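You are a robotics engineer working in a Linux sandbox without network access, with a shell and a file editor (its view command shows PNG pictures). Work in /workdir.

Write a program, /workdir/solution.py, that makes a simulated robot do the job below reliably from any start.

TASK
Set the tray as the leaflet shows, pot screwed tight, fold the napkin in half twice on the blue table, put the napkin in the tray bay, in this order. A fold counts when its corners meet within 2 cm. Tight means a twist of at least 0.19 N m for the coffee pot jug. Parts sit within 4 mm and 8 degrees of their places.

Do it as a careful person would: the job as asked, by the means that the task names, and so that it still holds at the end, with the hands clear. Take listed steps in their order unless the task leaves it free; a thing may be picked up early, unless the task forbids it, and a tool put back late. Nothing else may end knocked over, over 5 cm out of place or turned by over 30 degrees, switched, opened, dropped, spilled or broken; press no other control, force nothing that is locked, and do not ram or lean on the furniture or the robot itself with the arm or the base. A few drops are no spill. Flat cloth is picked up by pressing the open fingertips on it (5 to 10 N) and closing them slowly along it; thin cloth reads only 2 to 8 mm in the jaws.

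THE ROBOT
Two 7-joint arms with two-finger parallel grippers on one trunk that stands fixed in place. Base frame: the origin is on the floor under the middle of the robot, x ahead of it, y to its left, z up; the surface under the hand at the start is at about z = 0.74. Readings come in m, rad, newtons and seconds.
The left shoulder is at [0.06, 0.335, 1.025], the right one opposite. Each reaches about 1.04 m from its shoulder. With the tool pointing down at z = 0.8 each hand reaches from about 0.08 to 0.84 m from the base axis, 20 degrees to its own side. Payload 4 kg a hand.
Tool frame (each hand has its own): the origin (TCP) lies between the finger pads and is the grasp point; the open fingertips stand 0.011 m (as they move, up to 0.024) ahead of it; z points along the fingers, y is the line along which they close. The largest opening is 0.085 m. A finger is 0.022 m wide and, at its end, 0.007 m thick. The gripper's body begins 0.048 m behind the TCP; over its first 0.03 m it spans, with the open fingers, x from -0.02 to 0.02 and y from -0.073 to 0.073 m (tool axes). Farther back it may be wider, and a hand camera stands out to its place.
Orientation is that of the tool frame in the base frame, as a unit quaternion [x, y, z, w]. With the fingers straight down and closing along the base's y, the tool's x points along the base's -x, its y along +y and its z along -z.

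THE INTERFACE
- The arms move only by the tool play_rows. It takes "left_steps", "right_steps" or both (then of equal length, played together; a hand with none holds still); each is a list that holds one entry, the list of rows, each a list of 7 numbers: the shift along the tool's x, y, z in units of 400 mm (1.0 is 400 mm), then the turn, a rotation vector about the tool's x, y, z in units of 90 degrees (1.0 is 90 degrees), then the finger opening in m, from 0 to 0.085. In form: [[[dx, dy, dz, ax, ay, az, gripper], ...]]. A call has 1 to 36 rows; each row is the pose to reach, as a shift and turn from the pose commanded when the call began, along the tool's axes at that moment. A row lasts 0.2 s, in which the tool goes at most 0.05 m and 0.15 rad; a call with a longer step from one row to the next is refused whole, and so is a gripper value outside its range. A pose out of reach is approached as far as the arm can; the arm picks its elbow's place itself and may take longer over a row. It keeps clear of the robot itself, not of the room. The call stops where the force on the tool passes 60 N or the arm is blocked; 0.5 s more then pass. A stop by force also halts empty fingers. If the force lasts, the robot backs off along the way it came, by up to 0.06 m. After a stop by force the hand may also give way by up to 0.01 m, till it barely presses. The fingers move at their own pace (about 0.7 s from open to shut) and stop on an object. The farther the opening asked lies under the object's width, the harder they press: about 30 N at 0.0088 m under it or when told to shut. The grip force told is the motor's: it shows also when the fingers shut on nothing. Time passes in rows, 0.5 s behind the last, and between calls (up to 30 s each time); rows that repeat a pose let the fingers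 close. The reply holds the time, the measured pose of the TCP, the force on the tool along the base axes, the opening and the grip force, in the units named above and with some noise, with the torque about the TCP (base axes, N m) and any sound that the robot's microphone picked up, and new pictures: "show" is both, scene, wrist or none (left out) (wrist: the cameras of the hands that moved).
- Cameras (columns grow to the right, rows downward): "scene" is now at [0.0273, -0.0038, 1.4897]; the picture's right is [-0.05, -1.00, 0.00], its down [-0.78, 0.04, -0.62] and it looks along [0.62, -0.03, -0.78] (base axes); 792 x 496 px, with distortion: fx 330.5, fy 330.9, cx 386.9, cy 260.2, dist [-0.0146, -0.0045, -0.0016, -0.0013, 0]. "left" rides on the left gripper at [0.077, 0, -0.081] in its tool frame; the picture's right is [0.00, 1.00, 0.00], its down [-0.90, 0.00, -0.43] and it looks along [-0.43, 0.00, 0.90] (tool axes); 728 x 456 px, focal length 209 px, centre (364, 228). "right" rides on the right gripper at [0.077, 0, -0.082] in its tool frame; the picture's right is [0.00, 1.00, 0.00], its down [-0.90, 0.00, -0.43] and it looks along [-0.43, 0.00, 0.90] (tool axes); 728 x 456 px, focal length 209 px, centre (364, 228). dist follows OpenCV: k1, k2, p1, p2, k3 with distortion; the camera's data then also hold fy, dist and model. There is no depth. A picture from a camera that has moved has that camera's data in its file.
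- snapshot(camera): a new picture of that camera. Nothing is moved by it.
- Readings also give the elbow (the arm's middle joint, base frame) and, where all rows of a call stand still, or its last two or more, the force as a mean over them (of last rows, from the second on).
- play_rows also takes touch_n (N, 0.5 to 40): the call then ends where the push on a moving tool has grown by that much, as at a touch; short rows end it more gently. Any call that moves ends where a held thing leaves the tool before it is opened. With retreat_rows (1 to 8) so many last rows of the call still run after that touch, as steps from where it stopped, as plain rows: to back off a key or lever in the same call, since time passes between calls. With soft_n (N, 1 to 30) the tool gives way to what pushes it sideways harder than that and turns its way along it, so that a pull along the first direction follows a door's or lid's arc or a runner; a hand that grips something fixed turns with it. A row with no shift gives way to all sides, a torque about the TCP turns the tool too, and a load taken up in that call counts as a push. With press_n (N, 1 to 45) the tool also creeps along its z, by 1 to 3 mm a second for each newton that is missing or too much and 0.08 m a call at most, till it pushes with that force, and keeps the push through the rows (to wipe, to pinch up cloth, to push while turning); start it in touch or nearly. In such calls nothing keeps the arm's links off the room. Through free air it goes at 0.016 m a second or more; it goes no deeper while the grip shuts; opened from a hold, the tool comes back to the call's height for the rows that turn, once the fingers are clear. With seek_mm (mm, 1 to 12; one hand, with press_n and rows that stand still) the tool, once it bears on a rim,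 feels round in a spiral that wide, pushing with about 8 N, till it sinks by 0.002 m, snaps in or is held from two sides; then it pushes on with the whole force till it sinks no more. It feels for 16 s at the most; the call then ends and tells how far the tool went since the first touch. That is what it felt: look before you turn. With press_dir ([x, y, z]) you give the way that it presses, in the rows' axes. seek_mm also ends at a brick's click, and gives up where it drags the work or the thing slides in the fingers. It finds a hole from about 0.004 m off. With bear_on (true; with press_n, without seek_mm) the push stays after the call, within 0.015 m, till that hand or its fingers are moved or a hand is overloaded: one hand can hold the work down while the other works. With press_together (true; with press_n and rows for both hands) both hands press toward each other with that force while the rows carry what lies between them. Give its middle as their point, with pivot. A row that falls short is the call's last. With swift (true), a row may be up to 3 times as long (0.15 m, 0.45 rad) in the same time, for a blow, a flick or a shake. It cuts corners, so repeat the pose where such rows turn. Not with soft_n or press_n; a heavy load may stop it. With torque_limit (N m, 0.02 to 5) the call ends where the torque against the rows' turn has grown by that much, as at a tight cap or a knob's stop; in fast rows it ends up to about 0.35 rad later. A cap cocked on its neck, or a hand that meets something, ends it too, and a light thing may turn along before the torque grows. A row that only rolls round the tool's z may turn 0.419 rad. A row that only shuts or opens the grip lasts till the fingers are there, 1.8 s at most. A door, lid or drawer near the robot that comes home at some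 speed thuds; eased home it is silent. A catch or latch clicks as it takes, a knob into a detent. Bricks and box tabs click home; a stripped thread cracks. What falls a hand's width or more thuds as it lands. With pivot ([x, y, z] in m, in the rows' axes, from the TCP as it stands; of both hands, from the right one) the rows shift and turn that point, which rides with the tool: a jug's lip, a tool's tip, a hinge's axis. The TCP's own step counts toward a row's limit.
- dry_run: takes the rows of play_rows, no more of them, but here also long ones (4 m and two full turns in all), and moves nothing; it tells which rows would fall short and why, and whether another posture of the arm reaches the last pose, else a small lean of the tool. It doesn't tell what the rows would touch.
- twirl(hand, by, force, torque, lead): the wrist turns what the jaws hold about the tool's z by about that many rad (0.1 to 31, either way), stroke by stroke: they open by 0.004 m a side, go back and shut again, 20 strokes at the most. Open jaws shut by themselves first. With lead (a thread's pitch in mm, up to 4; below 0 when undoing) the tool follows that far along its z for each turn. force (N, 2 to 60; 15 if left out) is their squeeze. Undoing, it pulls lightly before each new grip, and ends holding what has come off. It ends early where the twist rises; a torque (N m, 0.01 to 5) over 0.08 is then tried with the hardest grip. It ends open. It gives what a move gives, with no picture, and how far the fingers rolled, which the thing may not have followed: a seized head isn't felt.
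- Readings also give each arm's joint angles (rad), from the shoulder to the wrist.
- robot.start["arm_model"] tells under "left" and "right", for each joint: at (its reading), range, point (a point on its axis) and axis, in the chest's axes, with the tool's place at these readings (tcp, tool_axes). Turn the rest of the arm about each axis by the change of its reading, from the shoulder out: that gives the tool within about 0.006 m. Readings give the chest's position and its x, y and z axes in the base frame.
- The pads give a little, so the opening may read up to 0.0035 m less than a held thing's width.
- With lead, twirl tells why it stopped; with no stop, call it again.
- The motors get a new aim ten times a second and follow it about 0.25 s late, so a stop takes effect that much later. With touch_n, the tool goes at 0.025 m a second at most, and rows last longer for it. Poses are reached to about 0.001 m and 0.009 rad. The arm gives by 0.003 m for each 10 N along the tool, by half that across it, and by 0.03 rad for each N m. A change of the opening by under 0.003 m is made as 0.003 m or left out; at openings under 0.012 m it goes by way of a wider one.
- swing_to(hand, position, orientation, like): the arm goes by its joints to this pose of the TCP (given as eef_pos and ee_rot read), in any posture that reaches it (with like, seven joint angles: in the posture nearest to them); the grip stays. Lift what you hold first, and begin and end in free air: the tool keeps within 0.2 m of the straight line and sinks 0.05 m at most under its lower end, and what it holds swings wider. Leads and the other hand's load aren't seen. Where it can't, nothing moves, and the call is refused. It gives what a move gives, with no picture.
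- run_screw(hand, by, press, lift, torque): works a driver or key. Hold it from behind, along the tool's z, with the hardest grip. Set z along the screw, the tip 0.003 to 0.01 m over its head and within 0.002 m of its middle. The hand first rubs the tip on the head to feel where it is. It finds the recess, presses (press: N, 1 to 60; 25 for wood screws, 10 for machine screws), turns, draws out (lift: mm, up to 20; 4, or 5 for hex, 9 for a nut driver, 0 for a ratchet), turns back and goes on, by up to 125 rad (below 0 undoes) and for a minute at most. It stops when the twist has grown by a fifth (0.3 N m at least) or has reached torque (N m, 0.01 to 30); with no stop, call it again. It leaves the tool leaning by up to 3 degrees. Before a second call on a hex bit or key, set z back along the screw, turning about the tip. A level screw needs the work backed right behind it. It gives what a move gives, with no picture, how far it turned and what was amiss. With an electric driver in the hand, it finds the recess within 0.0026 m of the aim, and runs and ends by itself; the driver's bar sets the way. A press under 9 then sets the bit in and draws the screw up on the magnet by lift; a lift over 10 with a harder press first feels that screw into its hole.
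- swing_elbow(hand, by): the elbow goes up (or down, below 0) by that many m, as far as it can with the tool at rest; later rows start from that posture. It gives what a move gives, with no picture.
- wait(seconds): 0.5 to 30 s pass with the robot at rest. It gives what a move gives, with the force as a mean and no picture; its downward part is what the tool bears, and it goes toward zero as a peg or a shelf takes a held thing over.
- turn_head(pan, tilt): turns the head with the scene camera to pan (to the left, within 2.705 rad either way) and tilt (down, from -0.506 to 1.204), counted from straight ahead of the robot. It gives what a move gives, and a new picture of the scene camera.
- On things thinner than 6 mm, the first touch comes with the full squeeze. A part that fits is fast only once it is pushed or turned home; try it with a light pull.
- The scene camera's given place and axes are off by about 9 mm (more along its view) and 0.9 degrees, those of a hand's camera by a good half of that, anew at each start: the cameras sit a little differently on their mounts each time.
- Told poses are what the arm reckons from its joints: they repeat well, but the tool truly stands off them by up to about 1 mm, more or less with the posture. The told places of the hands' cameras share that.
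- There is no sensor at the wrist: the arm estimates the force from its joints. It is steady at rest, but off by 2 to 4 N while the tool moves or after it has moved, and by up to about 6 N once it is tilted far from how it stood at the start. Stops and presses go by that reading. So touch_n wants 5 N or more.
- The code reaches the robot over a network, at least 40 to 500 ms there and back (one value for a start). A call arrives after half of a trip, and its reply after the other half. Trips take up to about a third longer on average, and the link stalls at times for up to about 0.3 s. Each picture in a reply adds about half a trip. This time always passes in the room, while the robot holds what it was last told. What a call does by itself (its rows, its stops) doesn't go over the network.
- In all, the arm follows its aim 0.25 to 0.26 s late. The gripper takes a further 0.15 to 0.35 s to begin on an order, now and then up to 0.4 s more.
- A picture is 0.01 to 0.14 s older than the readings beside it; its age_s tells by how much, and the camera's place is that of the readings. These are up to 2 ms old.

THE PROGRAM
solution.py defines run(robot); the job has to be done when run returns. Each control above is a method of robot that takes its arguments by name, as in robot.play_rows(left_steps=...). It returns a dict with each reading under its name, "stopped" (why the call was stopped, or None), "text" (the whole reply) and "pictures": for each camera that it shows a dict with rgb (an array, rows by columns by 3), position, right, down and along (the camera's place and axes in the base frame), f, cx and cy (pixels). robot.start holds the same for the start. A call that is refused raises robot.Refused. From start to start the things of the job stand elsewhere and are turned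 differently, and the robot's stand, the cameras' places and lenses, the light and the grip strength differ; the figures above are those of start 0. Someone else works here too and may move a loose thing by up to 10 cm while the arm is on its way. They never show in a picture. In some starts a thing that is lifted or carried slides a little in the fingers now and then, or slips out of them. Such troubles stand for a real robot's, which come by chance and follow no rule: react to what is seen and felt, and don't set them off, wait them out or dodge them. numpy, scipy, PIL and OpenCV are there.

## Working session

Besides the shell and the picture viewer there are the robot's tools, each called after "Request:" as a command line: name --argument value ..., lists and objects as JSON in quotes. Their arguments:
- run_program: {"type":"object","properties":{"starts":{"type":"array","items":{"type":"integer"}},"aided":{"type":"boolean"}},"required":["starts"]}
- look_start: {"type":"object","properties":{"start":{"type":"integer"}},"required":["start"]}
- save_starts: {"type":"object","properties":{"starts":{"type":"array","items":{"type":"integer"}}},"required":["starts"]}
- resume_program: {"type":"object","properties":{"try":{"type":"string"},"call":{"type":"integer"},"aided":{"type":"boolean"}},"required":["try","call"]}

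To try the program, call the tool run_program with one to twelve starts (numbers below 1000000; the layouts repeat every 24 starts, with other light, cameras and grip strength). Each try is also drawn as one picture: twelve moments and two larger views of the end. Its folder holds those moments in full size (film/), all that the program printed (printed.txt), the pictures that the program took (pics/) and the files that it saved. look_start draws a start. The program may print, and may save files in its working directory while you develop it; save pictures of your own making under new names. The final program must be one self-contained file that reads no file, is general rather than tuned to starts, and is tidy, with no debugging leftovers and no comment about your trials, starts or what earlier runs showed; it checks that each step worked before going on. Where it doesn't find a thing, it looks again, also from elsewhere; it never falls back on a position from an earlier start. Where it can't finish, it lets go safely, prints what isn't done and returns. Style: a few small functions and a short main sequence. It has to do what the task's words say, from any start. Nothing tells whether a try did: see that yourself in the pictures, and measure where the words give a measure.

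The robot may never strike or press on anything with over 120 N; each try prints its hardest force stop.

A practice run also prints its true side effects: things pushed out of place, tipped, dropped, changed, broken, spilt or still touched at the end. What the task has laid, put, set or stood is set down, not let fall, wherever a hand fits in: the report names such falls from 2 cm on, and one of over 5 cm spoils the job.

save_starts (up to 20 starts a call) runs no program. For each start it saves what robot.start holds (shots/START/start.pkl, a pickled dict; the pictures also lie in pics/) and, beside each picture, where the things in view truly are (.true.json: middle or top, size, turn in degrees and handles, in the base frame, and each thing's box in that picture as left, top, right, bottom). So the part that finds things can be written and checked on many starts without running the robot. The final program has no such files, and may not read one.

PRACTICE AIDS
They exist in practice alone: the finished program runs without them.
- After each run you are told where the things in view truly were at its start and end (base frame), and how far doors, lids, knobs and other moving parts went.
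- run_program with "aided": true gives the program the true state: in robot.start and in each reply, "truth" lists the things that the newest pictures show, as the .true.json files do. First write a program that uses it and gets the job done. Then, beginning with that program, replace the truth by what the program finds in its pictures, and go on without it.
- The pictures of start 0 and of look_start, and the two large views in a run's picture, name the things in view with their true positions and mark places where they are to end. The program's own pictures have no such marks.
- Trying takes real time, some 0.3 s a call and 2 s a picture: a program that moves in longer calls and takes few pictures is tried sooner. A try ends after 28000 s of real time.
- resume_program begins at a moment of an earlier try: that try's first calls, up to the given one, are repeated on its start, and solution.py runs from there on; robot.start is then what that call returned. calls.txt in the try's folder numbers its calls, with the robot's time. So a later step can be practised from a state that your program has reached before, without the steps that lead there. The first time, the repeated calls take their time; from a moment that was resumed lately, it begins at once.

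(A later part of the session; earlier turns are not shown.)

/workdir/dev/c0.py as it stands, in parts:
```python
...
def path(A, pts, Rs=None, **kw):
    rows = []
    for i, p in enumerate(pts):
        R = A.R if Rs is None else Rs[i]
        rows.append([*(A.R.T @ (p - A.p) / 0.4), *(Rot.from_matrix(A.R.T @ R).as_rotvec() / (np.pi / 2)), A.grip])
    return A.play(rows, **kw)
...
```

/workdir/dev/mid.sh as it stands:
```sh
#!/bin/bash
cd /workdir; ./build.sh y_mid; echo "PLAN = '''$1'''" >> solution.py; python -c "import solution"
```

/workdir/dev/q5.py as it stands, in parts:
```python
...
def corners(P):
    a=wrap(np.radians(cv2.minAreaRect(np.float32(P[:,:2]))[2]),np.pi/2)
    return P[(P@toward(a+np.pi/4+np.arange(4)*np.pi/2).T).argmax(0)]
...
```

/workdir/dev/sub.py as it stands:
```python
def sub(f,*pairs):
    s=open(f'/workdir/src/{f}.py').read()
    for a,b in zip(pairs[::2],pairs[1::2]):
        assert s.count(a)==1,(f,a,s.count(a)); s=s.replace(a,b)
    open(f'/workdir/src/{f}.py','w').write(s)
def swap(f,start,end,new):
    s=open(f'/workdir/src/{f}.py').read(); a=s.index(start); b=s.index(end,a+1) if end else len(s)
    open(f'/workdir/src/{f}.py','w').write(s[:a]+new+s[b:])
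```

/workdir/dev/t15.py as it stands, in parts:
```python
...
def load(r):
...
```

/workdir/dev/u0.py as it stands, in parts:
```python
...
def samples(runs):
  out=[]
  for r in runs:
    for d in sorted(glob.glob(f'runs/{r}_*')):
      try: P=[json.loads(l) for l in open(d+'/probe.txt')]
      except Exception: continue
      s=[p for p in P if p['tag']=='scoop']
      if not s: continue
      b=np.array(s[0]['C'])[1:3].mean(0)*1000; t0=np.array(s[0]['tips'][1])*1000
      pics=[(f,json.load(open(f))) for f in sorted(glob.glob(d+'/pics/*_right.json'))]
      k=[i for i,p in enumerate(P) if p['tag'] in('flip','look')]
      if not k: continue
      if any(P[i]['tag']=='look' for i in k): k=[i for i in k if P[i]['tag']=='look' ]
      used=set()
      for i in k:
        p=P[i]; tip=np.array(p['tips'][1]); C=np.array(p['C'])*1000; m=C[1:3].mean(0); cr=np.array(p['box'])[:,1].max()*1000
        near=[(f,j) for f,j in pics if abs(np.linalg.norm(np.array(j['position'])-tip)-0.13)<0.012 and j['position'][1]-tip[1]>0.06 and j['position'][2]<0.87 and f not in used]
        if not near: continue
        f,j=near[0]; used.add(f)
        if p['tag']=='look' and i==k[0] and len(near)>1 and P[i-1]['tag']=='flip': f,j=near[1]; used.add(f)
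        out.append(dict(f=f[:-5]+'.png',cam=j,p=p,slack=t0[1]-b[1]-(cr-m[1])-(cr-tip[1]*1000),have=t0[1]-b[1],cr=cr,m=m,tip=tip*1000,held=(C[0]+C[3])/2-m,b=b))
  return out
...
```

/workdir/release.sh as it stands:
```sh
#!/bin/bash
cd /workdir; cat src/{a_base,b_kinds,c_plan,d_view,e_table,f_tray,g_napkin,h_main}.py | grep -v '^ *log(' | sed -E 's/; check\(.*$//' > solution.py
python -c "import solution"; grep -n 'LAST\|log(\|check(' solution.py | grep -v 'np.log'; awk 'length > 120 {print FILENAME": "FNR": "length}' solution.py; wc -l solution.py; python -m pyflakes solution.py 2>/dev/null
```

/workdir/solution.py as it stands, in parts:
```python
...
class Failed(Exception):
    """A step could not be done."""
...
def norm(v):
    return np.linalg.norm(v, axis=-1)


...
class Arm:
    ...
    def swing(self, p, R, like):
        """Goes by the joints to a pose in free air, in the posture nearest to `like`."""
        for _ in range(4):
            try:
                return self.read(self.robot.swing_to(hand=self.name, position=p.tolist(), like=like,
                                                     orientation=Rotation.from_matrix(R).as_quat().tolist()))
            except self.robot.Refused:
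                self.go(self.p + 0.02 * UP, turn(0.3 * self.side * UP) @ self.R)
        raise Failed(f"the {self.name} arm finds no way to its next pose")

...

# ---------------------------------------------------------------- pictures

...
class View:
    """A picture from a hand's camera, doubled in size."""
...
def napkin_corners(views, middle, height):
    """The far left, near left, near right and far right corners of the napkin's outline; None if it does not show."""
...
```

```bash
cd /workdir; cat > dev/baychk.py <<'E'
import sys,json,glob,numpy as np
from PIL import Image
sys.path.insert(0,'/workdir')
import solution as S
class A: pass
for d in sorted(glob.glob('runs/084*'))+sorted(glob.glob('runs/070*'))+sorted(glob.glob('runs/082*')):
    f=sorted(glob.glob(d+'/pics/*_right.json'))[-1]; j=json.load(open(f))
    pic=dict(j); pic['rgb']=np.array(Image.open(f[:-5]+'.png').convert('RGB'))
    a=A(); a.name='right'; a.robot=A(); a.robot.snapshot=lambda camera,pic=pic:{'pictures':{'right':pic}}
    al,ri,do=[np.array(j[k]) for k in('along','right','down')]
    x=-0.43*al-0.9*do; z=0.9*al-0.43*do
    a.R=np.column_stack([x,ri,z]); a.p=np.array(j['position'])-a.R@[0.077,0,-0.082]; a.width=0.085; a.twist=np.zeros(3); a.shift=np.zeros(3)
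    try:
        c=S.napkin_corners([S.View(a)],a.p+[0.07,0,0],0.014)
        print(d,np.round(1000*S.norm(c-np.roll(c,-1,0))), np.round(1000*S.norm(c[:2]-c[2:])))
    except Exception as e: print(d,'err',repr(e))
E
timeout 60 python dev/baychk.py
```

```text
runs/084_start2089 [140. 145. 143. 140.] [198. 204.]
runs/084_start2090 [145. 156. 144. 151.] [206. 216.]
runs/084_start2092 [133. 150. 139. 130.] [194. 196.]
runs/084_start2094 [144. 146. 132. 132.] [197. 195.]
runs/084_start2095 [150. 147. 140. 131.] [196. 205.]
runs/084_start2096 [120. 130. 135. 126.] [183. 178.]
runs/084_start2097 [138. 146. 145. 140.] [197. 205.]
runs/084_start2111 [168. 126. 154. 140.] [237. 177.]
runs/070_start2051 [155. 147. 142. 131.] [201. 205.]
runs/070_start2052 [147. 148. 158. 149.] [209. 217.]
runs/070_start2054 [144. 147. 147. 150.] [202. 213.]
runs/070_start2055 [145. 145. 153. 148.] [203. 215.]
runs/070_start2056 [140. 144. 147. 139.] [197. 205.]
runs/070_start2057 [136. 132. 135. 128.] [190. 185.]
runs/070_start2060 [148. 142. 134. 139.] [202. 196.]
runs/070_start2061 [140. 144. 139. 139.] [198. 200.]
runs/082_start2063 [141.  56. 145.  52.] [151. 155.]
runs/082_start2064 [139. 132. 135. 130.] [192. 188.]
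runs/082_start2067 [147. 160. 140. 138.] [214. 198.]
runs/082_start2069 [144. 148. 140. 135.] [201. 200.]
runs/082_start2074 [143. 154. 131. 133.] [205. 190.]
runs/082_start2077 [153. 153. 153. 144.] [210. 216.]
runs/082_start2082 [139. 143. 135. 135.] [194. 196.]
runs/082_start2083 [144. 151. 141. 139.] [200. 206.]
```

```bash
cd /workdir; python - <<'E'
import sys; sys.path.insert(0,'dev')
from sub import sub
sub('g_napkin','''        raise Failed("the napkin does not lie within the bay")
''','''        raise Failed("the napkin does not lie within the bay")
    if norm(corners[:2] - corners[2:]).max() > 0.226:
        raise Failed("the napkin has come open in the bay")
''')
E
./release.sh; cp solution.py release_085.py; diff release_084.py solution.py
```

```text
1331 solution.py
1295a1296,1297
>     if norm(corners[:2] - corners[2:]).max() > 0.226:
>         raise Failed("the napkin has come open in the bay")
```

Request:
run_program --starts '[2099,2100,2102,2103,2104,2105,2108,2110]' --aided false

```text
start 2099: the program ran to its end; ended at 587 s after 305 calls; force stops 0; side effects: none; picture: runs/085_start2099/film.png
truly, at the start (base frame, m): coffee pot boiler middle [0.747, 0.003, 0.772], turned -82.0 degrees; coffee funnel middle [0.465, 0.107, 0.765], turned -64.0 degrees; filter gasket middle [0.496, -0.275, 0.762], turned -99.0 degrees; coffee pot lid middle [0.65, -0.023, 0.757], turned -89.0 degrees; demitasse middle [0.493, -0.385, 0.762], turned -155.0 degrees; demitasse middle [0.529, -0.627, 0.762], turned -150.0 degrees; blue sugar bowl middle [0.475, 0.033, 0.758], turned -84.0 degrees; sugar bowl lid middle [0.57, 0.042, 0.755], turned -76.0 degrees; coffee pot jug middle [0.478, -0.08, 0.775], turned 94.0 degrees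; napkin middle [0.677, 0.253, 0.74], its own corners [[0.517, 0.406, 0.741], [0.524, 0.104, 0.741], [0.827, 0.105, 0.741], [0.821, 0.407, 0.742]], 100% lying open; blue table top [0.765, -0.05, 0.74], turned -90.0 degrees; tray bay top [0.67, -0.382, 0.745], turned -90.0 degrees; funnel rest middle [0.501, -0.24, 0.759], turned -99.0 degrees; coffee tray middle [0.67, -0.3, 0.75], turned -90.0 degrees
truly, at the end (base frame, m): coffee pot boiler middle [0.723, -0.163, 0.778], turned 116.0 degrees; coffee pot lid middle [0.723, -0.163, 0.884], turned 158.0 degrees; demitasse middle [0.609, -0.152, 0.768], turned -125.0 degrees; demitasse middle [0.61, -0.233, 0.768], turned -90.0 degrees; blue sugar bowl middle [0.737, -0.236, 0.764], turned -53.0 degrees; sugar bowl lid middle [0.737, -0.236, 0.79], turned -57.0 degrees; coffee pot jug middle [0.724, -0.173, 0.838], turned -88.0 degrees; napkin middle [0.663, -0.401, 0.754], its own corners [[0.597, -0.455, 0.749], [0.594, -0.461, 0.748], [0.6, -0.459, 0.747], [0.607, -0.473, 0.747]], 23% lying open; blue table top [0.765, -0.05, 0.74], turned -90.0 degrees; tray bay top [0.67, -0.382, 0.745], turned -90.0 degrees; coffee tray middle [0.67, -0.3, 0.75], turned -90.0 degrees; funnel rest middle [0.501, -0.24, 0.759], turned -99.0 degrees; coffee tray leaflet middle [1.003, -0.296, 0.873], turned -93.0 degrees

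start 2100: the program ran to its end; ended at 647 s after 329 calls; force stops 0; side effects: none; picture: runs/085_start2100/film.png
truly, at the start (base frame, m): coffee pot boiler middle [0.815, 0.069, 0.772], turned -1.0 degrees; coffee funnel middle [0.52, -0.163, 0.779], turned -87.0 degrees; filter gasket middle [0.524, -0.233, 0.762], turned -87.0 degrees; coffee pot lid middle [0.707, 0.031, 0.757], turned -93.0 degrees; demitasse middle [0.519, -0.374, 0.762], turned -121.0 degrees; demitasse middle [0.6, -0.577, 0.762], turned -132.0 degrees; blue sugar bowl middle [0.533, 0.074, 0.758], turned -75.0 degrees; sugar bowl lid middle [0.618, 0.026, 0.755], turned 121.0 degrees; coffee pot jug middle [0.522, -0.048, 0.775], turned 94.0 degrees; napkin middle [0.651, 0.292, 0.74], its own corners [[0.488, 0.442, 0.741], [0.501, 0.141, 0.741], [0.804, 0.147, 0.741], [0.792, 0.449, 0.742]], 100% lying open; blue table top [0.815, 0.0, 0.74], turned -90.0 degrees; tray bay top [0.72, -0.332, 0.745], turned -90.0 degrees; funnel rest middle [0.522, -0.198, 0.759], turned -87.0 degrees; coffee tray middle [0.72, -0.25, 0.75], turned -90.0 degrees
truly, at the end (base frame, m): coffee pot boiler middle [0.771, -0.111, 0.778], turned -164.0 degrees; coffee pot lid middle [0.772, -0.111, 0.884], turned 159.0 degrees; demitasse middle [0.659, -0.1, 0.768], turned -101.0 degrees; demitasse middle [0.657, -0.181, 0.768], turned -81.0 degrees; blue sugar bowl middle [0.786, -0.187, 0.764], turned -44.0 degrees; sugar bowl lid middle [0.787, -0.187, 0.79], turned 150.0 degrees; coffee pot jug middle [0.771, -0.122, 0.838], turned -89.0 degrees; napkin middle [0.713, -0.344, 0.753], its own corners [[0.648, -0.417, 0.75], [0.644, -0.412, 0.749], [0.652, -0.41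, 0.747], [0.657, -0.416, 0.755]], 23% lying open; blue table top [0.815, 0.0, 0.74], turned -90.0 degrees; tray bay top [0.72, -0.331, 0.745], turned -90.0 degrees; coffee tray middle [0.72, -0.249, 0.75], turned -90.0 degrees; funnel rest middle [0.522, -0.198, 0.759], turned -87.0 degrees; coffee tray leaflet middle [1.05, -0.239, 0.873], turned -87.0 degrees

start 2102: the program ran to its end; ended at 582 s after 281 calls; force stops 0; side effects: none; picture: runs/085_start2102/film.png
truly, at the start (base frame, m): coffee pot boiler middle [0.797, 0.028, 0.772], turned -178.0 degrees; coffee funnel middle [0.476, -0.153, 0.779], turned -87.0 degrees; filter gasket middle [0.479, -0.223, 0.762], turned -87.0 degrees; coffee pot lid middle [0.689, 0.08, 0.757], turned -88.0 degrees; demitasse middle [0.458, -0.308, 0.762], turned -169.0 degrees; demitasse middle [0.508, -0.46, 0.762], turned -160.0 degrees; blue sugar bowl middle [0.565, 0.08, 0.758], turned -142.0 degrees; sugar bowl lid middle [0.658, -0.006, 0.755], turned -138.0 degrees; coffee pot jug middle [0.49, -0.045, 0.775], turned 90.0 degrees; napkin middle [0.573, 0.311, 0.74], its own corners [[0.416, 0.468, 0.741], [0.417, 0.165, 0.741], [0.721, 0.161, 0.741], [0.72, 0.463, 0.742]], 100% lying open; blue table top [0.765, 0.0, 0.74], turned -90.0 degrees; tray bay top [0.67, -0.332, 0.745], turned -90.0 degrees; funnel rest middle [0.478, -0.188, 0.759], turned -87.0 degrees; coffee tray middle [0.67, -0.25, 0.75], turned -90.0 degrees
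truly, at the end (base frame, m): coffee pot boiler middle [0.723, -0.111, 0.778], turned 12.0 degrees; coffee pot lid middle [0.723, -0.11, 0.884], turned 169.0 degrees; demitasse middle [0.61, -0.1, 0.768], turned -149.0 degrees; demitasse middle [0.608, -0.181, 0.768], turned -110.0 degrees; blue sugar bowl middle [0.738, -0.185, 0.764], turned -113.0 degrees; sugar bowl lid middle [0.738, -0.185, 0.79], turned -129.0 degrees; coffee pot jug middle [0.723, -0.121, 0.838], turned -90.0 degrees; napkin middle [0.662, -0.341, 0.753], its own corners [[0.593, -0.413, 0.749], [0.593, -0.408, 0.748], [0.603, -0.409, 0.747], [0.605, -0.417, 0.751]], 23% lying open; blue table top [0.765, 0.0, 0.74], turned -90.0 degrees; tray bay top [0.671, -0.331, 0.745], turned -90.0 degrees; coffee tray middle [0.671, -0.249, 0.75], turned -90.0 degrees; funnel rest middle [0.477, -0.188, 0.759], turned -87.0 degrees; coffee tray leaflet middle [0.958, -0.256, 0.873], turned -97.0 degrees

start 2103: the program ran to its end; ended at 592 s after 289 calls; force stops 0; side effects: none; picture: runs/085_start2103/film.png
truly, at the start (base frame, m): coffee pot boiler middle [0.784, 0.03, 0.772], turned -106.0 degrees; coffee funnel middle [0.501, -0.181, 0.779], turned -89.0 degrees; filter gasket middle [0.502, -0.251, 0.762], turned -89.0 degrees; coffee pot lid middle [0.659, 0.035, 0.757], turned -109.0 degrees; demitasse middle [0.533, -0.533, 0.762], turned 132.0 degrees; demitasse middle [0.479, -0.383, 0.762], turned 18.0 degrees; blue sugar bowl middle [0.473, 0.079, 0.758], turned -86.0 degrees; sugar bowl lid middle [0.55, 0.1, 0.755], turned -95.0 degrees; coffee pot jug middle [0.452, -0.035, 0.775], turned -132.0 degrees; napkin middle [0.66, 0.341, 0.74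], its own corners [[0.454, 0.422, 0.741], [0.576, 0.145, 0.741], [0.856, 0.263, 0.741], [0.734, 0.539, 0.742]], 100% lying open; blue table top [0.765, 0.0, 0.74], turned -90.0 degrees; tray bay top [0.67, -0.332, 0.745], turned -90.0 degrees; funnel rest middle [0.501, -0.216, 0.759], turned -89.0 degrees; coffee tray middle [0.67, -0.25, 0.75], turned -90.0 degrees
truly, at the end (base frame, m): coffee pot boiler middle [0.722, -0.112, 0.778], turned -52.0 degrees; coffee pot lid middle [0.723, -0.112, 0.884], turned 152.0 degrees; demitasse middle [0.609, -0.18, 0.768], turned -178.0 degrees; demitasse middle [0.609, -0.101, 0.768], turned 48.0 degrees; blue sugar bowl middle [0.737, -0.186, 0.764], turned -65.0 degrees; sugar bowl lid middle [0.737, -0.186, 0.79], turned -76.0 degrees; coffee pot jug middle [0.723, -0.122, 0.838], turned -87.0 degrees; napkin middle [0.663, -0.35, 0.754], its own corners [[0.581, -0.415, 0.747], [0.579, -0.397, 0.748], [0.583, -0.403, 0.747], [0.585, -0.402, 0.753]], 24% lying open; blue table top [0.765, 0.0, 0.74], turned -90.0 degrees; tray bay top [0.67, -0.332, 0.745], turned -90.0 degrees; coffee tray middle [0.671, -0.25, 0.75], turned -90.0 degrees; funnel rest middle [0.501, -0.216, 0.759], turned -89.0 degrees; coffee tray leaflet middle [0.952, -0.3, 0.873], turned -87.0 degrees

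start 2104: the program ran to its end; ended at 171 s after 53 calls; force stops 0; side effects: none; picture: runs/085_start2104/film.png
truly, at the start (base frame, m): coffee pot boiler middle [0.838, 0.112, 0.772], turned 174.0 degrees; coffee funnel middle [0.46, -0.275, 0.765], turned -165.0 degrees; filter gasket middle [0.452, -0.167, 0.762], turned -95.0 degrees; coffee pot lid middle [0.724, 0.104, 0.757], turned -95.0 degrees; demitasse middle [0.402, -0.344, 0.762], turned 92.0 degrees; demitasse middle [0.496, -0.484, 0.762], turned -60.0 degrees; blue sugar bowl middle [0.517, 0.04, 0.758], turned -97.0 degrees; sugar bowl lid middle [0.51, 0.132, 0.755], turned -77.0 degrees; coffee pot jug middle [0.425, 0.013, 0.775], turned 97.0 degrees; napkin middle [0.556, 0.343, 0.74], its own corners [[0.402, 0.503, 0.741], [0.397, 0.2, 0.741], [0.701, 0.19, 0.741], [0.706, 0.492, 0.742]], 100% lying open; blue table top [0.715, 0.05, 0.74], turned -90.0 degrees; tray bay top [0.62, -0.282, 0.745], turned -90.0 degrees; funnel rest middle [0.455, -0.132, 0.759], turned -95.0 degrees; coffee tray middle [0.62, -0.2, 0.75], turned -90.0 degrees; coffee tray leaflet middle [0.901, -0.206, 0.873], turned -95.0 degrees
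truly, at the end (base frame, m): coffee pot boiler middle [0.883, 0.053, 0.772], turned 166.0 degrees; coffee funnel middle [0.46, -0.275, 0.765], turned -165.0 degrees; filter gasket middle [0.452, -0.167, 0.762], turned -95.0 degrees; coffee pot lid middle [0.724, 0.104, 0.757], turned -95.0 degrees; demitasse middle [0.402, -0.344, 0.762], turned 92.0 degrees; demitasse middle [0.496, -0.484, 0.762], turned -60.0 degrees; blue sugar bowl middle [0.517, 0.04, 0.758], turned -97.0 degrees; sugar bowl lid middle [0.51, 0.132, 0.755], turned -77.0 degrees; coffee pot jug middle [0.425, 0.013, 0.775], turned 97.0 degrees; napkin middle [0.556, 0.343, 0.74], its own corners [[0.402, 0.503, 0.741], [0.397, 0.2, 0.741], [0.701, 0.19, 0.741], [0.706, 0.492, 0.742]], 100% lying open; blue table top [0.715, 0.05, 0.74], turned -90.0 degrees; tray bay top [0.62, -0.282, 0.745], turned -90.0 degrees; coffee tray middle [0.62, -0.2, 0.75], turned -90.0 degrees; funnel rest middle [0.455, -0.132, 0.759], turned -95.0 degrees
Stopped: the boiler could not be gripped. Not done: set the tray, fold the napkin twice, put the napkin in the bay.

start 2105: the program ran to its end; ended at 578 s after 287 calls; force stops 0; side effects: none; picture: runs/085_start2105/film.png
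truly, at the start (base frame, m): coffee pot boiler middle [0.795, -0.032, 0.772], turned -10.0 degrees; coffee funnel middle [0.462, -0.219, 0.779], turned -74.0 degrees; filter gasket middle [0.481, -0.286, 0.762], turned -74.0 degrees; coffee pot lid middle [0.662, 0.009, 0.757], turned 15.0 degrees; demitasse middle [0.504, -0.384, 0.762], turned 94.0 degrees; demitasse middle [0.489, -0.55, 0.762], turned -30.0 degrees; blue sugar bowl middle [0.434, 0.018, 0.758], turned -81.0 degrees; sugar bowl lid middle [0.536, 0.031, 0.755], turned -124.0 degrees; coffee pot jug middle [0.498, -0.09, 0.775], turned 93.0 degrees; napkin middle [0.649, 0.276, 0.74], its own corners [[0.535, 0.466, 0.741], [0.462, 0.173, 0.741], [0.755, 0.094, 0.741], [0.828, 0.387, 0.742]], 100% lying open; blue table top [0.765, -0.05, 0.74], turned -90.0 degrees; tray bay top [0.67, -0.382, 0.745], turned -90.0 degrees; funnel rest middle [0.471, -0.253, 0.759], turned -74.0 degrees; coffee tray middle [0.67, -0.3, 0.75], turned -90.0 degrees
truly, at the end (base frame, m): coffee pot boiler middle [0.724, -0.162, 0.778], turned -160.0 degrees; coffee pot lid middle [0.724, -0.162, 0.884], turned -97.0 degrees; demitasse middle [0.61, -0.152, 0.768], turned 125.0 degrees; demitasse middle [0.61, -0.232, 0.768], turned 30.0 degrees; blue sugar bowl middle [0.737, -0.236, 0.764], turned -50.0 degrees; sugar bowl lid middle [0.737, -0.236, 0.79], turned -104.0 degrees; coffee pot jug middle [0.724, -0.172, 0.838], turned -87.0 degrees; napkin middle [0.667, -0.397, 0.75], its own corners [[0.598, -0.468, 0.748], [0.592, -0.461, 0.748], [0.598, -0.457, 0.747], [0.616, -0.476, 0.75]], 26% lying open; blue table top [0.765, -0.05, 0.74], turned -90.0 degrees; tray bay top [0.67, -0.382, 0.745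], turned -90.0 degrees; coffee tray middle [0.671, -0.3, 0.75], turned -90.0 degrees; funnel rest middle [0.471, -0.253, 0.759], turned -74.0 degrees; coffee tray leaflet middle [0.998, -0.244, 0.873], turned -87.0 degrees

start 2108: the program ran to its end; ended at 623 s after 297 calls; force stops 0; side effects: none; picture: runs/085_start2108/film.png
truly, at the start (base frame, m): coffee pot boiler middle [0.75, 0.039, 0.772], turned 162.0 degrees; coffee funnel middle [0.49, -0.157, 0.779], turned -89.0 degrees; filter gasket middle [0.492, -0.227, 0.762], turned -89.0 degrees; coffee pot lid middle [0.65, 0.02, 0.757], turned -90.0 degrees; demitasse middle [0.506, -0.314, 0.762], turned 165.0 degrees; demitasse middle [0.5, -0.506, 0.762], turned -23.0 degrees; blue sugar bowl middle [0.522, 0.093, 0.758], turned -63.0 degrees; sugar bowl lid middle [0.562, 0.002, 0.755], turned -168.0 degrees; coffee pot jug middle [0.477, -0.035, 0.775], turned 95.0 degrees; napkin middle [0.672, 0.279, 0.74], its own corners [[0.503, 0.422, 0.741], [0.528, 0.121, 0.741], [0.831, 0.141, 0.741], [0.806, 0.442, 0.742]], 100% lying open; blue table top [0.765, 0.0, 0.74], turned -90.0 degrees; tray bay top [0.67, -0.332, 0.745], turned -90.0 degrees; funnel rest middle [0.491, -0.192, 0.759], turned -89.0 degrees; coffee tray middle [0.67, -0.25, 0.75], turned -90.0 degrees
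truly, at the end (base frame, m): coffee pot boiler middle [0.722, -0.111, 0.778], turned -2.0 degrees; coffee pot lid middle [0.722, -0.111, 0.884], turned 168.0 degrees; demitasse middle [0.608, -0.1, 0.768], turned -169.0 degrees; demitasse middle [0.609, -0.181, 0.768], turned 28.0 degrees; blue sugar bowl middle [0.736, -0.187, 0.764], turned -63.0 degrees; sugar bowl lid middle [0.737, -0.186, 0.79], turned -139.0 degrees; coffee pot jug middle [0.722, -0.121, 0.838], turned -91.0 degrees; napkin middle [0.657, -0.346, 0.753], its own corners [[0.586, -0.41, 0.748], [0.594, -0.418, 0.748], [0.6, -0.412, 0.747], [0.593, -0.416, 0.752]], 24% lying open; blue table top [0.765, 0.0, 0.74], turned -90.0 degrees; tray bay top [0.67, -0.332, 0.745], turned -90.0 degrees; coffee tray middle [0.67, -0.25, 0.75], turned -90.0 degrees; funnel rest middle [0.491, -0.192, 0.759], turned -89.0 degrees; coffee tray leaflet middle [0.97, -0.174, 0.873], turned -100.0 degrees

start 2110: the program ran to its end; ended at 889 s after 357 calls; force stops 0; side effects: none; picture: runs/085_start2110/film.png
truly, at the start (base frame, m): coffee pot boiler middle [0.847, 0.101, 0.772], turned -21.0 degrees; coffee funnel middle [0.511, -0.285, 0.765], turned 179.0 degrees; filter gasket middle [0.487, -0.187, 0.762], turned -85.0 degrees; coffee pot lid middle [0.672, 0.078, 0.757], turned -112.0 degrees; demitasse middle [0.58, -0.457, 0.762], turned -18.0 degrees; demitasse middle [0.489, -0.391, 0.762], turned 68.0 degrees; blue sugar bowl middle [0.48, 0.116, 0.758], turned 168.0 degrees; sugar bowl lid middle [0.586, 0.079, 0.755], turned -87.0 degrees; coffee pot jug middle [0.454, -0.005, 0.775], turned -1.0 degrees; napkin middle [0.609, 0.391, 0.74], its own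 corners [[0.509, 0.589, 0.741], [0.416, 0.301, 0.741], [0.703, 0.202, 0.741], [0.796, 0.489, 0.742]], 100% lying open; blue table top [0.765, 0.05, 0.74], turned -90.0 degrees; tray bay top [0.67, -0.282, 0.745], turned -90.0 degrees; funnel rest middle [0.483, -0.153, 0.759], turned -85.0 degrees; coffee tray middle [0.67, -0.2, 0.75], turned -90.0 degrees
truly, at the end (base frame, m): coffee pot boiler middle [0.723, -0.062, 0.778], turned -95.0 degrees; coffee pot lid middle [0.723, -0.061, 0.884], turned 151.0 degrees; demitasse middle [0.609, -0.132, 0.768], turned 26.0 degrees; demitasse middle [0.609, -0.051, 0.768], turned 108.0 degrees; blue sugar bowl middle [0.737, -0.136, 0.764], turned 152.0 degrees; sugar bowl lid middle [0.738, -0.136, 0.79], turned -67.0 degrees; coffee pot jug middle [0.724, -0.072, 0.838], turned -87.0 degrees; napkin middle [0.663, -0.292, 0.752], its own corners [[0.592, -0.353, 0.748], [0.591, -0.361, 0.747], [0.601, -0.362, 0.747], [0.601, -0.357, 0.751]], 25% lying open; blue table top [0.765, 0.05, 0.74], turned -90.0 degrees; tray bay top [0.67, -0.282, 0.745], turned -90.0 degrees; coffee tray middle [0.671, -0.2, 0.75], turned -90.0 degrees; funnel rest middle [0.483, -0.153, 0.759], turned -85.0 degrees; coffee tray leaflet middle [1.001, -0.225, 0.873], turned -87.0 degrees
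```

```bash
cd /workdir; python - <<'E'
import numpy as np, itertools
c={2099:[[0.597, -0.455, 0.749], [0.594, -0.461, 0.748], [0.6, -0.459, 0.747], [0.607, -0.473, 0.747]],
2100:[[0.648, -0.417, 0.75], [0.644, -0.412, 0.749], [0.652, -0.41, 0.747], [0.657, -0.416, 0.755]],
2102:[[0.593, -0.413, 0.749], [0.593, -0.408, 0.748], [0.603, -0.409, 0.747], [0.605, -0.417, 0.751]],
2103:[[0.581, -0.415, 0.747], [0.579, -0.397, 0.748], [0.583, -0.403, 0.747], [0.585, -0.402, 0.753]],
2105:[[0.598, -0.468, 0.748], [0.592, -0.461, 0.748], [0.598, -0.457, 0.747], [0.616, -0.476, 0.75]],
2108:[[0.586, -0.41, 0.748], [0.594, -0.418, 0.748], [0.6, -0.412, 0.747], [0.593, -0.416, 0.752]],
2110:[[0.592, -0.353, 0.748], [0.591, -0.361, 0.747], [0.601, -0.362, 0.747], [0.601, -0.357, 0.751]]}
for k,v in c.items():
    v=np.array(v); print(k, round(1000*np.linalg.norm(v[:,None]-v,axis=2).max(),1))
E
cat runs/085_start2104/calls.txt | cut -c1-170; cat src/f_tray.py
```

```text
2099 20.7
2100 14.9
2102 15.3
2103 18.1
2105 28.4
2108 14.2
2110 12.8
1 8.3 s swing_to
2 16.1 s swing_to
3 16.2 s snapshot
4 16.4 s snapshot
5 19.2 s play_rows
6 19.4 s snapshot
7 19.6 s snapshot
8 23.1 s play_rows
9 23.2 s snapshot
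10 23.4 s snapshot
11 25.9 s play_rows
12 26.1 s snapshot
13 26.3 s snapshot
14 28.4 s play_rows
15 28.5 s snapshot
16 28.7 s snapshot
17 32.3 s play_rows
18 32.5 s snapshot
19 32.7 s snapshot
20 49.8 s play_rows
21 49.9 s snapshot
22 52.8 s play_rows
23 52.9 s snapshot
24 55.9 s play_rows
25 56.0 s snapshot
26 58.6 s play_rows
27 58.7 s snapshot
28 74.3 s play_rows
29 75.2 s play_rows
30 80.2 s swing_to
31 86.6 s play_rows
32 87.5 s play_rows
33 92.5 s swing_to
34 98.9 s play_rows
35 99.8 s play_rows
36 104.8 s swing_to
37 111.5 s play_rows
38 112.3 s play_rows
39 117.4 s swing_to
40 123.8 s play_rows
41 124.7 s play_rows
42 129.7 s swing_to
43 136.1 s play_rows
44 137.0 s play_rows
45 142.0 s swing_to
46 148.5 s play_rows
47 149.4 s play_rows
48 154.4 s swing_to
49 160.8 s play_rows
50 161.7 s play_rows
51 166.7 s swing_to
52 168.9 s play_rows
53 170.7 s play_rows
# ---------------------------------------------------------------- setting the tray

def take_hold(arm, part, p, R):
    """Lowers the open hand to its grip pose, shuts it and lifts a little. True if the part has come along."""
    kind = part.kind
    arm.go(p + 0.02 * UP, R, step=0.015)
    arm.go(p, R, step=0.006, touch_n=8)
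    if norm(arm.p - p) > 0.005:
        return False
    arm.go(grip=kind.width - kind.squeeze)
    log('grip', kind.name, 'R', R[:, 2], 'w', arm.width - kind.width, arm.holds)
    if not (arm.holds and arm.grip + 0.0008 < arm.width < kind.width + 0.004):
        return False
    arm.load = part
    part.foot = part.foot - arm.R[:, 1] * (arm.R[:, 1] @ (part.foot - arm.p))
    return arm.go(arm.p + 0.006 * UP) and arm.holds


def push_clear(arm, table, part):
    """Pushes a fallen part that is hemmed in out into the open, with closed fingertips, and finds it again."""
    push = plan_push(arm, table, part)
    log('push', push)
    if push:
        (start, R), (end, _) = push
        travel(arm, start + 0.05 * UP, R, 0, table.posts())
        if arm.go(start, R, step=0.008, touch_n=8):
            arm.go(end, R, step=0.005, touch_n=7)
            part.foot = part.foot + level(arm.p - start)
        log('pushed', arm.p - start, arm.force)
        release(arm, 0)
        table.search(arm, part)


def pick_up(arm, table, part, goal):
    """Grips the part where it is seen just before, lower after each miss. Returns the axes for setting it down."""
    kind, opening = part.kind, min(OPEN, part.kind.width + 0.02)
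    for attempt, deeper in enumerate((0, 0.002, 0.001, 0.003, 0.004, 0.002, 0, 0.003, 0.001)):
        lean, heading, put_heading = plan_grips(arm, part, goal, table.posts(part))
        p, R = grip_pose(kind, part.foot, heading, lean, part.tilt)
        travel(arm, p + 0.05 * UP, R, opening, table.posts())
        if norm(arm.p - p - 0.05 * UP) + 0.1 * norm(turn_between(arm.R, R)) > 0.02:
            arm.unwind()
        elif part.tilt.any() or table.find(arm, part):
            if take_hold(arm, part, *grip_pose(kind, part.foot - deeper * UP, heading, lean, part.tilt)):
                return facing(put_heading, lean)
            release(arm, opening)
            table.search(arm, part)
            if attempt % 2 and part.tilt.any():
                push_clear(arm, table, part)
    raise Failed(f"the {kind.name} could not be gripped")


def release(arm, opening):
    """Opens the fingers and draws them up."""
    arm.load = None
    move({arm: [(arm.p, arm.R, opening), (arm.p + 0.05 * UP, arm.R, opening)]}, step=0.02)


def pose_for(arm, foot, R):
    """The tool's pose, near the axes R, at which its load stands upright with its foot at this place."""
    R = turn(-tilt_of(R @ arm.R.T @ turn(arm.load.tilt) @ UP)) @ R
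    return foot + R @ arm.R.T @ (arm.p - arm.load.foot), R


def put_down(arm, table, part, seat, R):
    """Carries the held part over its seat, sees how it lies in the fingers and lowers it till it rests."""
    for attempt in range(6):
        arrived = travel(arm, *pose_for(arm, seat() + 0.018 * UP, R), arm.grip, table.posts(part))
        if not arm.holds:
            return
        if not (arrived and table.find_held(arm, part) and norm(part.tilt) < 0.03) and attempt < 5:
            continue
        p, R = pose_for(arm, seat(), arm.R)
        arm.go(level(p, arm.p[2]), R)
        if arm.go(p + 0.009 * UP, R, step=0.005, touch_n=8):
            arm.go(p - 0.005 * UP, R, step=0.0025, touch_n=6)
        log('down', part.kind.name, 'high', arm.p[2] - p[2], 'F', arm.force, arm.holds)
        if not arm.holds or arm.p[2] - p[2] < (0.012 if part.kind.name == "funnel" else 0.003) or attempt >= 2:
            return


def set_part(arm, table, part, seat):
    """Brings a part to its seat, a function that gives the place of its foot, and checks that it sits there."""
    kind = part.kind
    for _ in range(7):
        put_down(arm, table, part, seat, pick_up(arm, table, part, seat()))
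        slipped = not arm.holds
        release(arm, min(OPEN, kind.width + 0.012))
        if slipped:
            part.foot = level(part.foot, seat()[2])
            table.search(arm, part)
        else:
            part.foot, part.tilt = seat(), np.zeros(3)
            table.find(arm, part, 0.005, 0.008)
        log('off', kind.name, part.foot - seat())
        if norm((part.foot - seat()) * [1, 1, 0.6]) < 0.0035 and norm(part.tilt) < 0.1:
            part.foot = level((part.foot + seat()) / 2, seat()[2])
            return
    raise Failed(f"the {kind.name} is not in its place")


def stroke_range(arm, jug):
    """The least lean at which the hand can sweep about a right angle around the jug, and the ends of that sweep."""
    ahead = bearing(jug.foot - arm.shoulder)
    for lean in np.arange(0, 0.75, 0.05):
        sweep = 0.0
        while sweep < 1.2 and all(arm.reaches(p + 0.025 * UP, R) for p, R in (
                grip_pose(jug.kind, jug.foot, ahead + side * (sweep + 0.05), lean) for side in (1, -1))):
            sweep += 0.05
        if sweep > 0.85:
            return lean, ahead - sweep, ahead + sweep
    raise Failed("the pot is out of reach")


def stroke(arm, jug, angle, sink=0.0, press=0):
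    """Grips the jug between its handle and spout and turns it clockwise by as much of the angle as one sweep gives.

    It sinks by `sink` for each radian, or is gripped deep and pressed down with `press` newtons.
    Returns the angle made and the twist that was felt at its end.
    """
    def at(heading, rise, grip):
        return (*grip_pose(jug.kind, jug.foot + rise * UP, heading, lean), grip)

    lean, least, most = stroke_range(arm, jug)
    heading = next(h for h in np.linspace(most, least, 50) if clear_of_handle(h, jug.handle))
    angle = min(angle, heading - least)
    move({arm: [at(heading, 0.025, OPEN), at(heading, -0.022 if press else 0, OPEN)]}, step=0.03)
    arm.go(grip=0.0 if press else jug.kind.width - jug.kind.squeeze)
    options = dict(press_n=press, press_dir=(-UP @ arm.R).tolist()) if press else {}
    if press:
        arm.go(**options)
    rise, twist = arm.p[2] - at(heading, 0, 0)[0][2], arm.torque[2]
    steps = line(0, angle, 1 + int(angle / (0.06 if press else 0.125)))
    move({arm: [at(heading - step, rise - sink * step, arm.grip) for step in steps]}, **options)
    angle, twist = wrap(heading - bearing(arm.R[:, 0])), arm.torque[2] - twist
    log('stroke', lean, heading, angle, 'w', arm.width, 'F', arm.force, 'T', arm.torque, twist, 'rise', rise)
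    jug.handle, jug.foot = jug.handle - angle, jug.foot - sink * angle * UP
    arm.go(grip=OPEN)
    for rise in (0.015, 0.025):
        arm.go(*at(heading - angle, rise, OPEN), step=0.03)
    return angle, twist


def spin_jug(arm, jug, angle, sink=0.0):
    """Turns the jug clockwise by the whole angle, stroke by stroke."""
    for _ in range(16):
        if angle > 0.03:
            angle -= stroke(arm, jug, angle, sink)[0]


def reach_over(arm, table, jug, direction):
    """Brings the open hand just above the jug, with its camera as far to that side as it goes."""
    lean, least, most = stroke_range(arm, jug)
    pose = grip_pose(jug.kind, jug.foot + 0.03 * UP, np.clip(direction, least, most), lean)
    if norm((arm.p - jug.foot)[:2]) > 0.03 or arm.wrist_flipped:
        travel(arm, *pose, OPEN, table.posts())
    arm.go(*pose, OPEN)


def screw_jug(arm, table, jug, boiler):
    """Runs the jug down its thread, then tightens it while pressing the pot down, so that the boiler holds."""
    reach_over(arm, table, jug, bearing(arm.R[:, 0]))
    spin_jug(arm, jug, 12.2, sink=0.0005)
    firm_strokes = 0
    for _ in range(8):
        table.fit_part([View(arm)], jug, 0.003, 0.003)
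        jug.foot = level((jug.foot + table.ring(0)) / 2, boiler.foot[2] + 0.057)
        firm_strokes += stroke(arm, jug, 0.8, press=18)[1] > 0.28
        if firm_strokes == 3:
            return
    raise Failed("the jug is not tight")


def point_handle(arm, table, jug, direction, within):
    """Turns the whole pot till its handle points that way; only clockwise, which cannot loosen the jug."""
    for _ in range(6):
        reach_over(arm, table, jug, direction)
        fit_handle([View(arm)], jug)
        if abs(wrap(direction - jug.handle)) < within:
            return
        spin_jug(arm, jug, (jug.handle - direction) % (2 * np.pi))
    raise Failed("the pot's handle does not point as the leaflet shows")


def set_pot(arm, table):
    """Builds the coffee pot in the big ring, in the leaflet's order."""
    boiler, funnel, gasket, jug, lid = table.parts[:5]
    set_part(arm, table, boiler, lambda: table.ring(0))
    set_part(arm, table, funnel, lambda: boiler.foot + 0.018 * UP)
    set_part(arm, table, gasket, lambda: boiler.foot + 0.0635 * UP)
    set_part(arm, table, jug, lambda: boiler.foot + 0.062 * UP)
    screw_jug(arm, table, jug, boiler)
    point_handle(arm, table, jug, table.heading, 0.4)
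    set_part(arm, table, lid, lambda: jug.foot + 0.064 * UP)


def set_china(arm, table):
    """Sets the sugar bowl and the cups; only then may the pot's handle point over the bowl."""
    jug, _, bowl, lid, cup, other_cup = table.parts[3:]
    set_part(arm, table, bowl, lambda: table.ring(1))
    set_part(arm, table, lid, lambda: bowl.foot + 0.029 * UP)
    set_part(arm, table, cup, lambda: table.ring(2))
    set_part(arm, table, other_cup, lambda: table.ring(3))
    point_handle(arm, table, jug, table.heading - np.pi / 2, 0.07)
```

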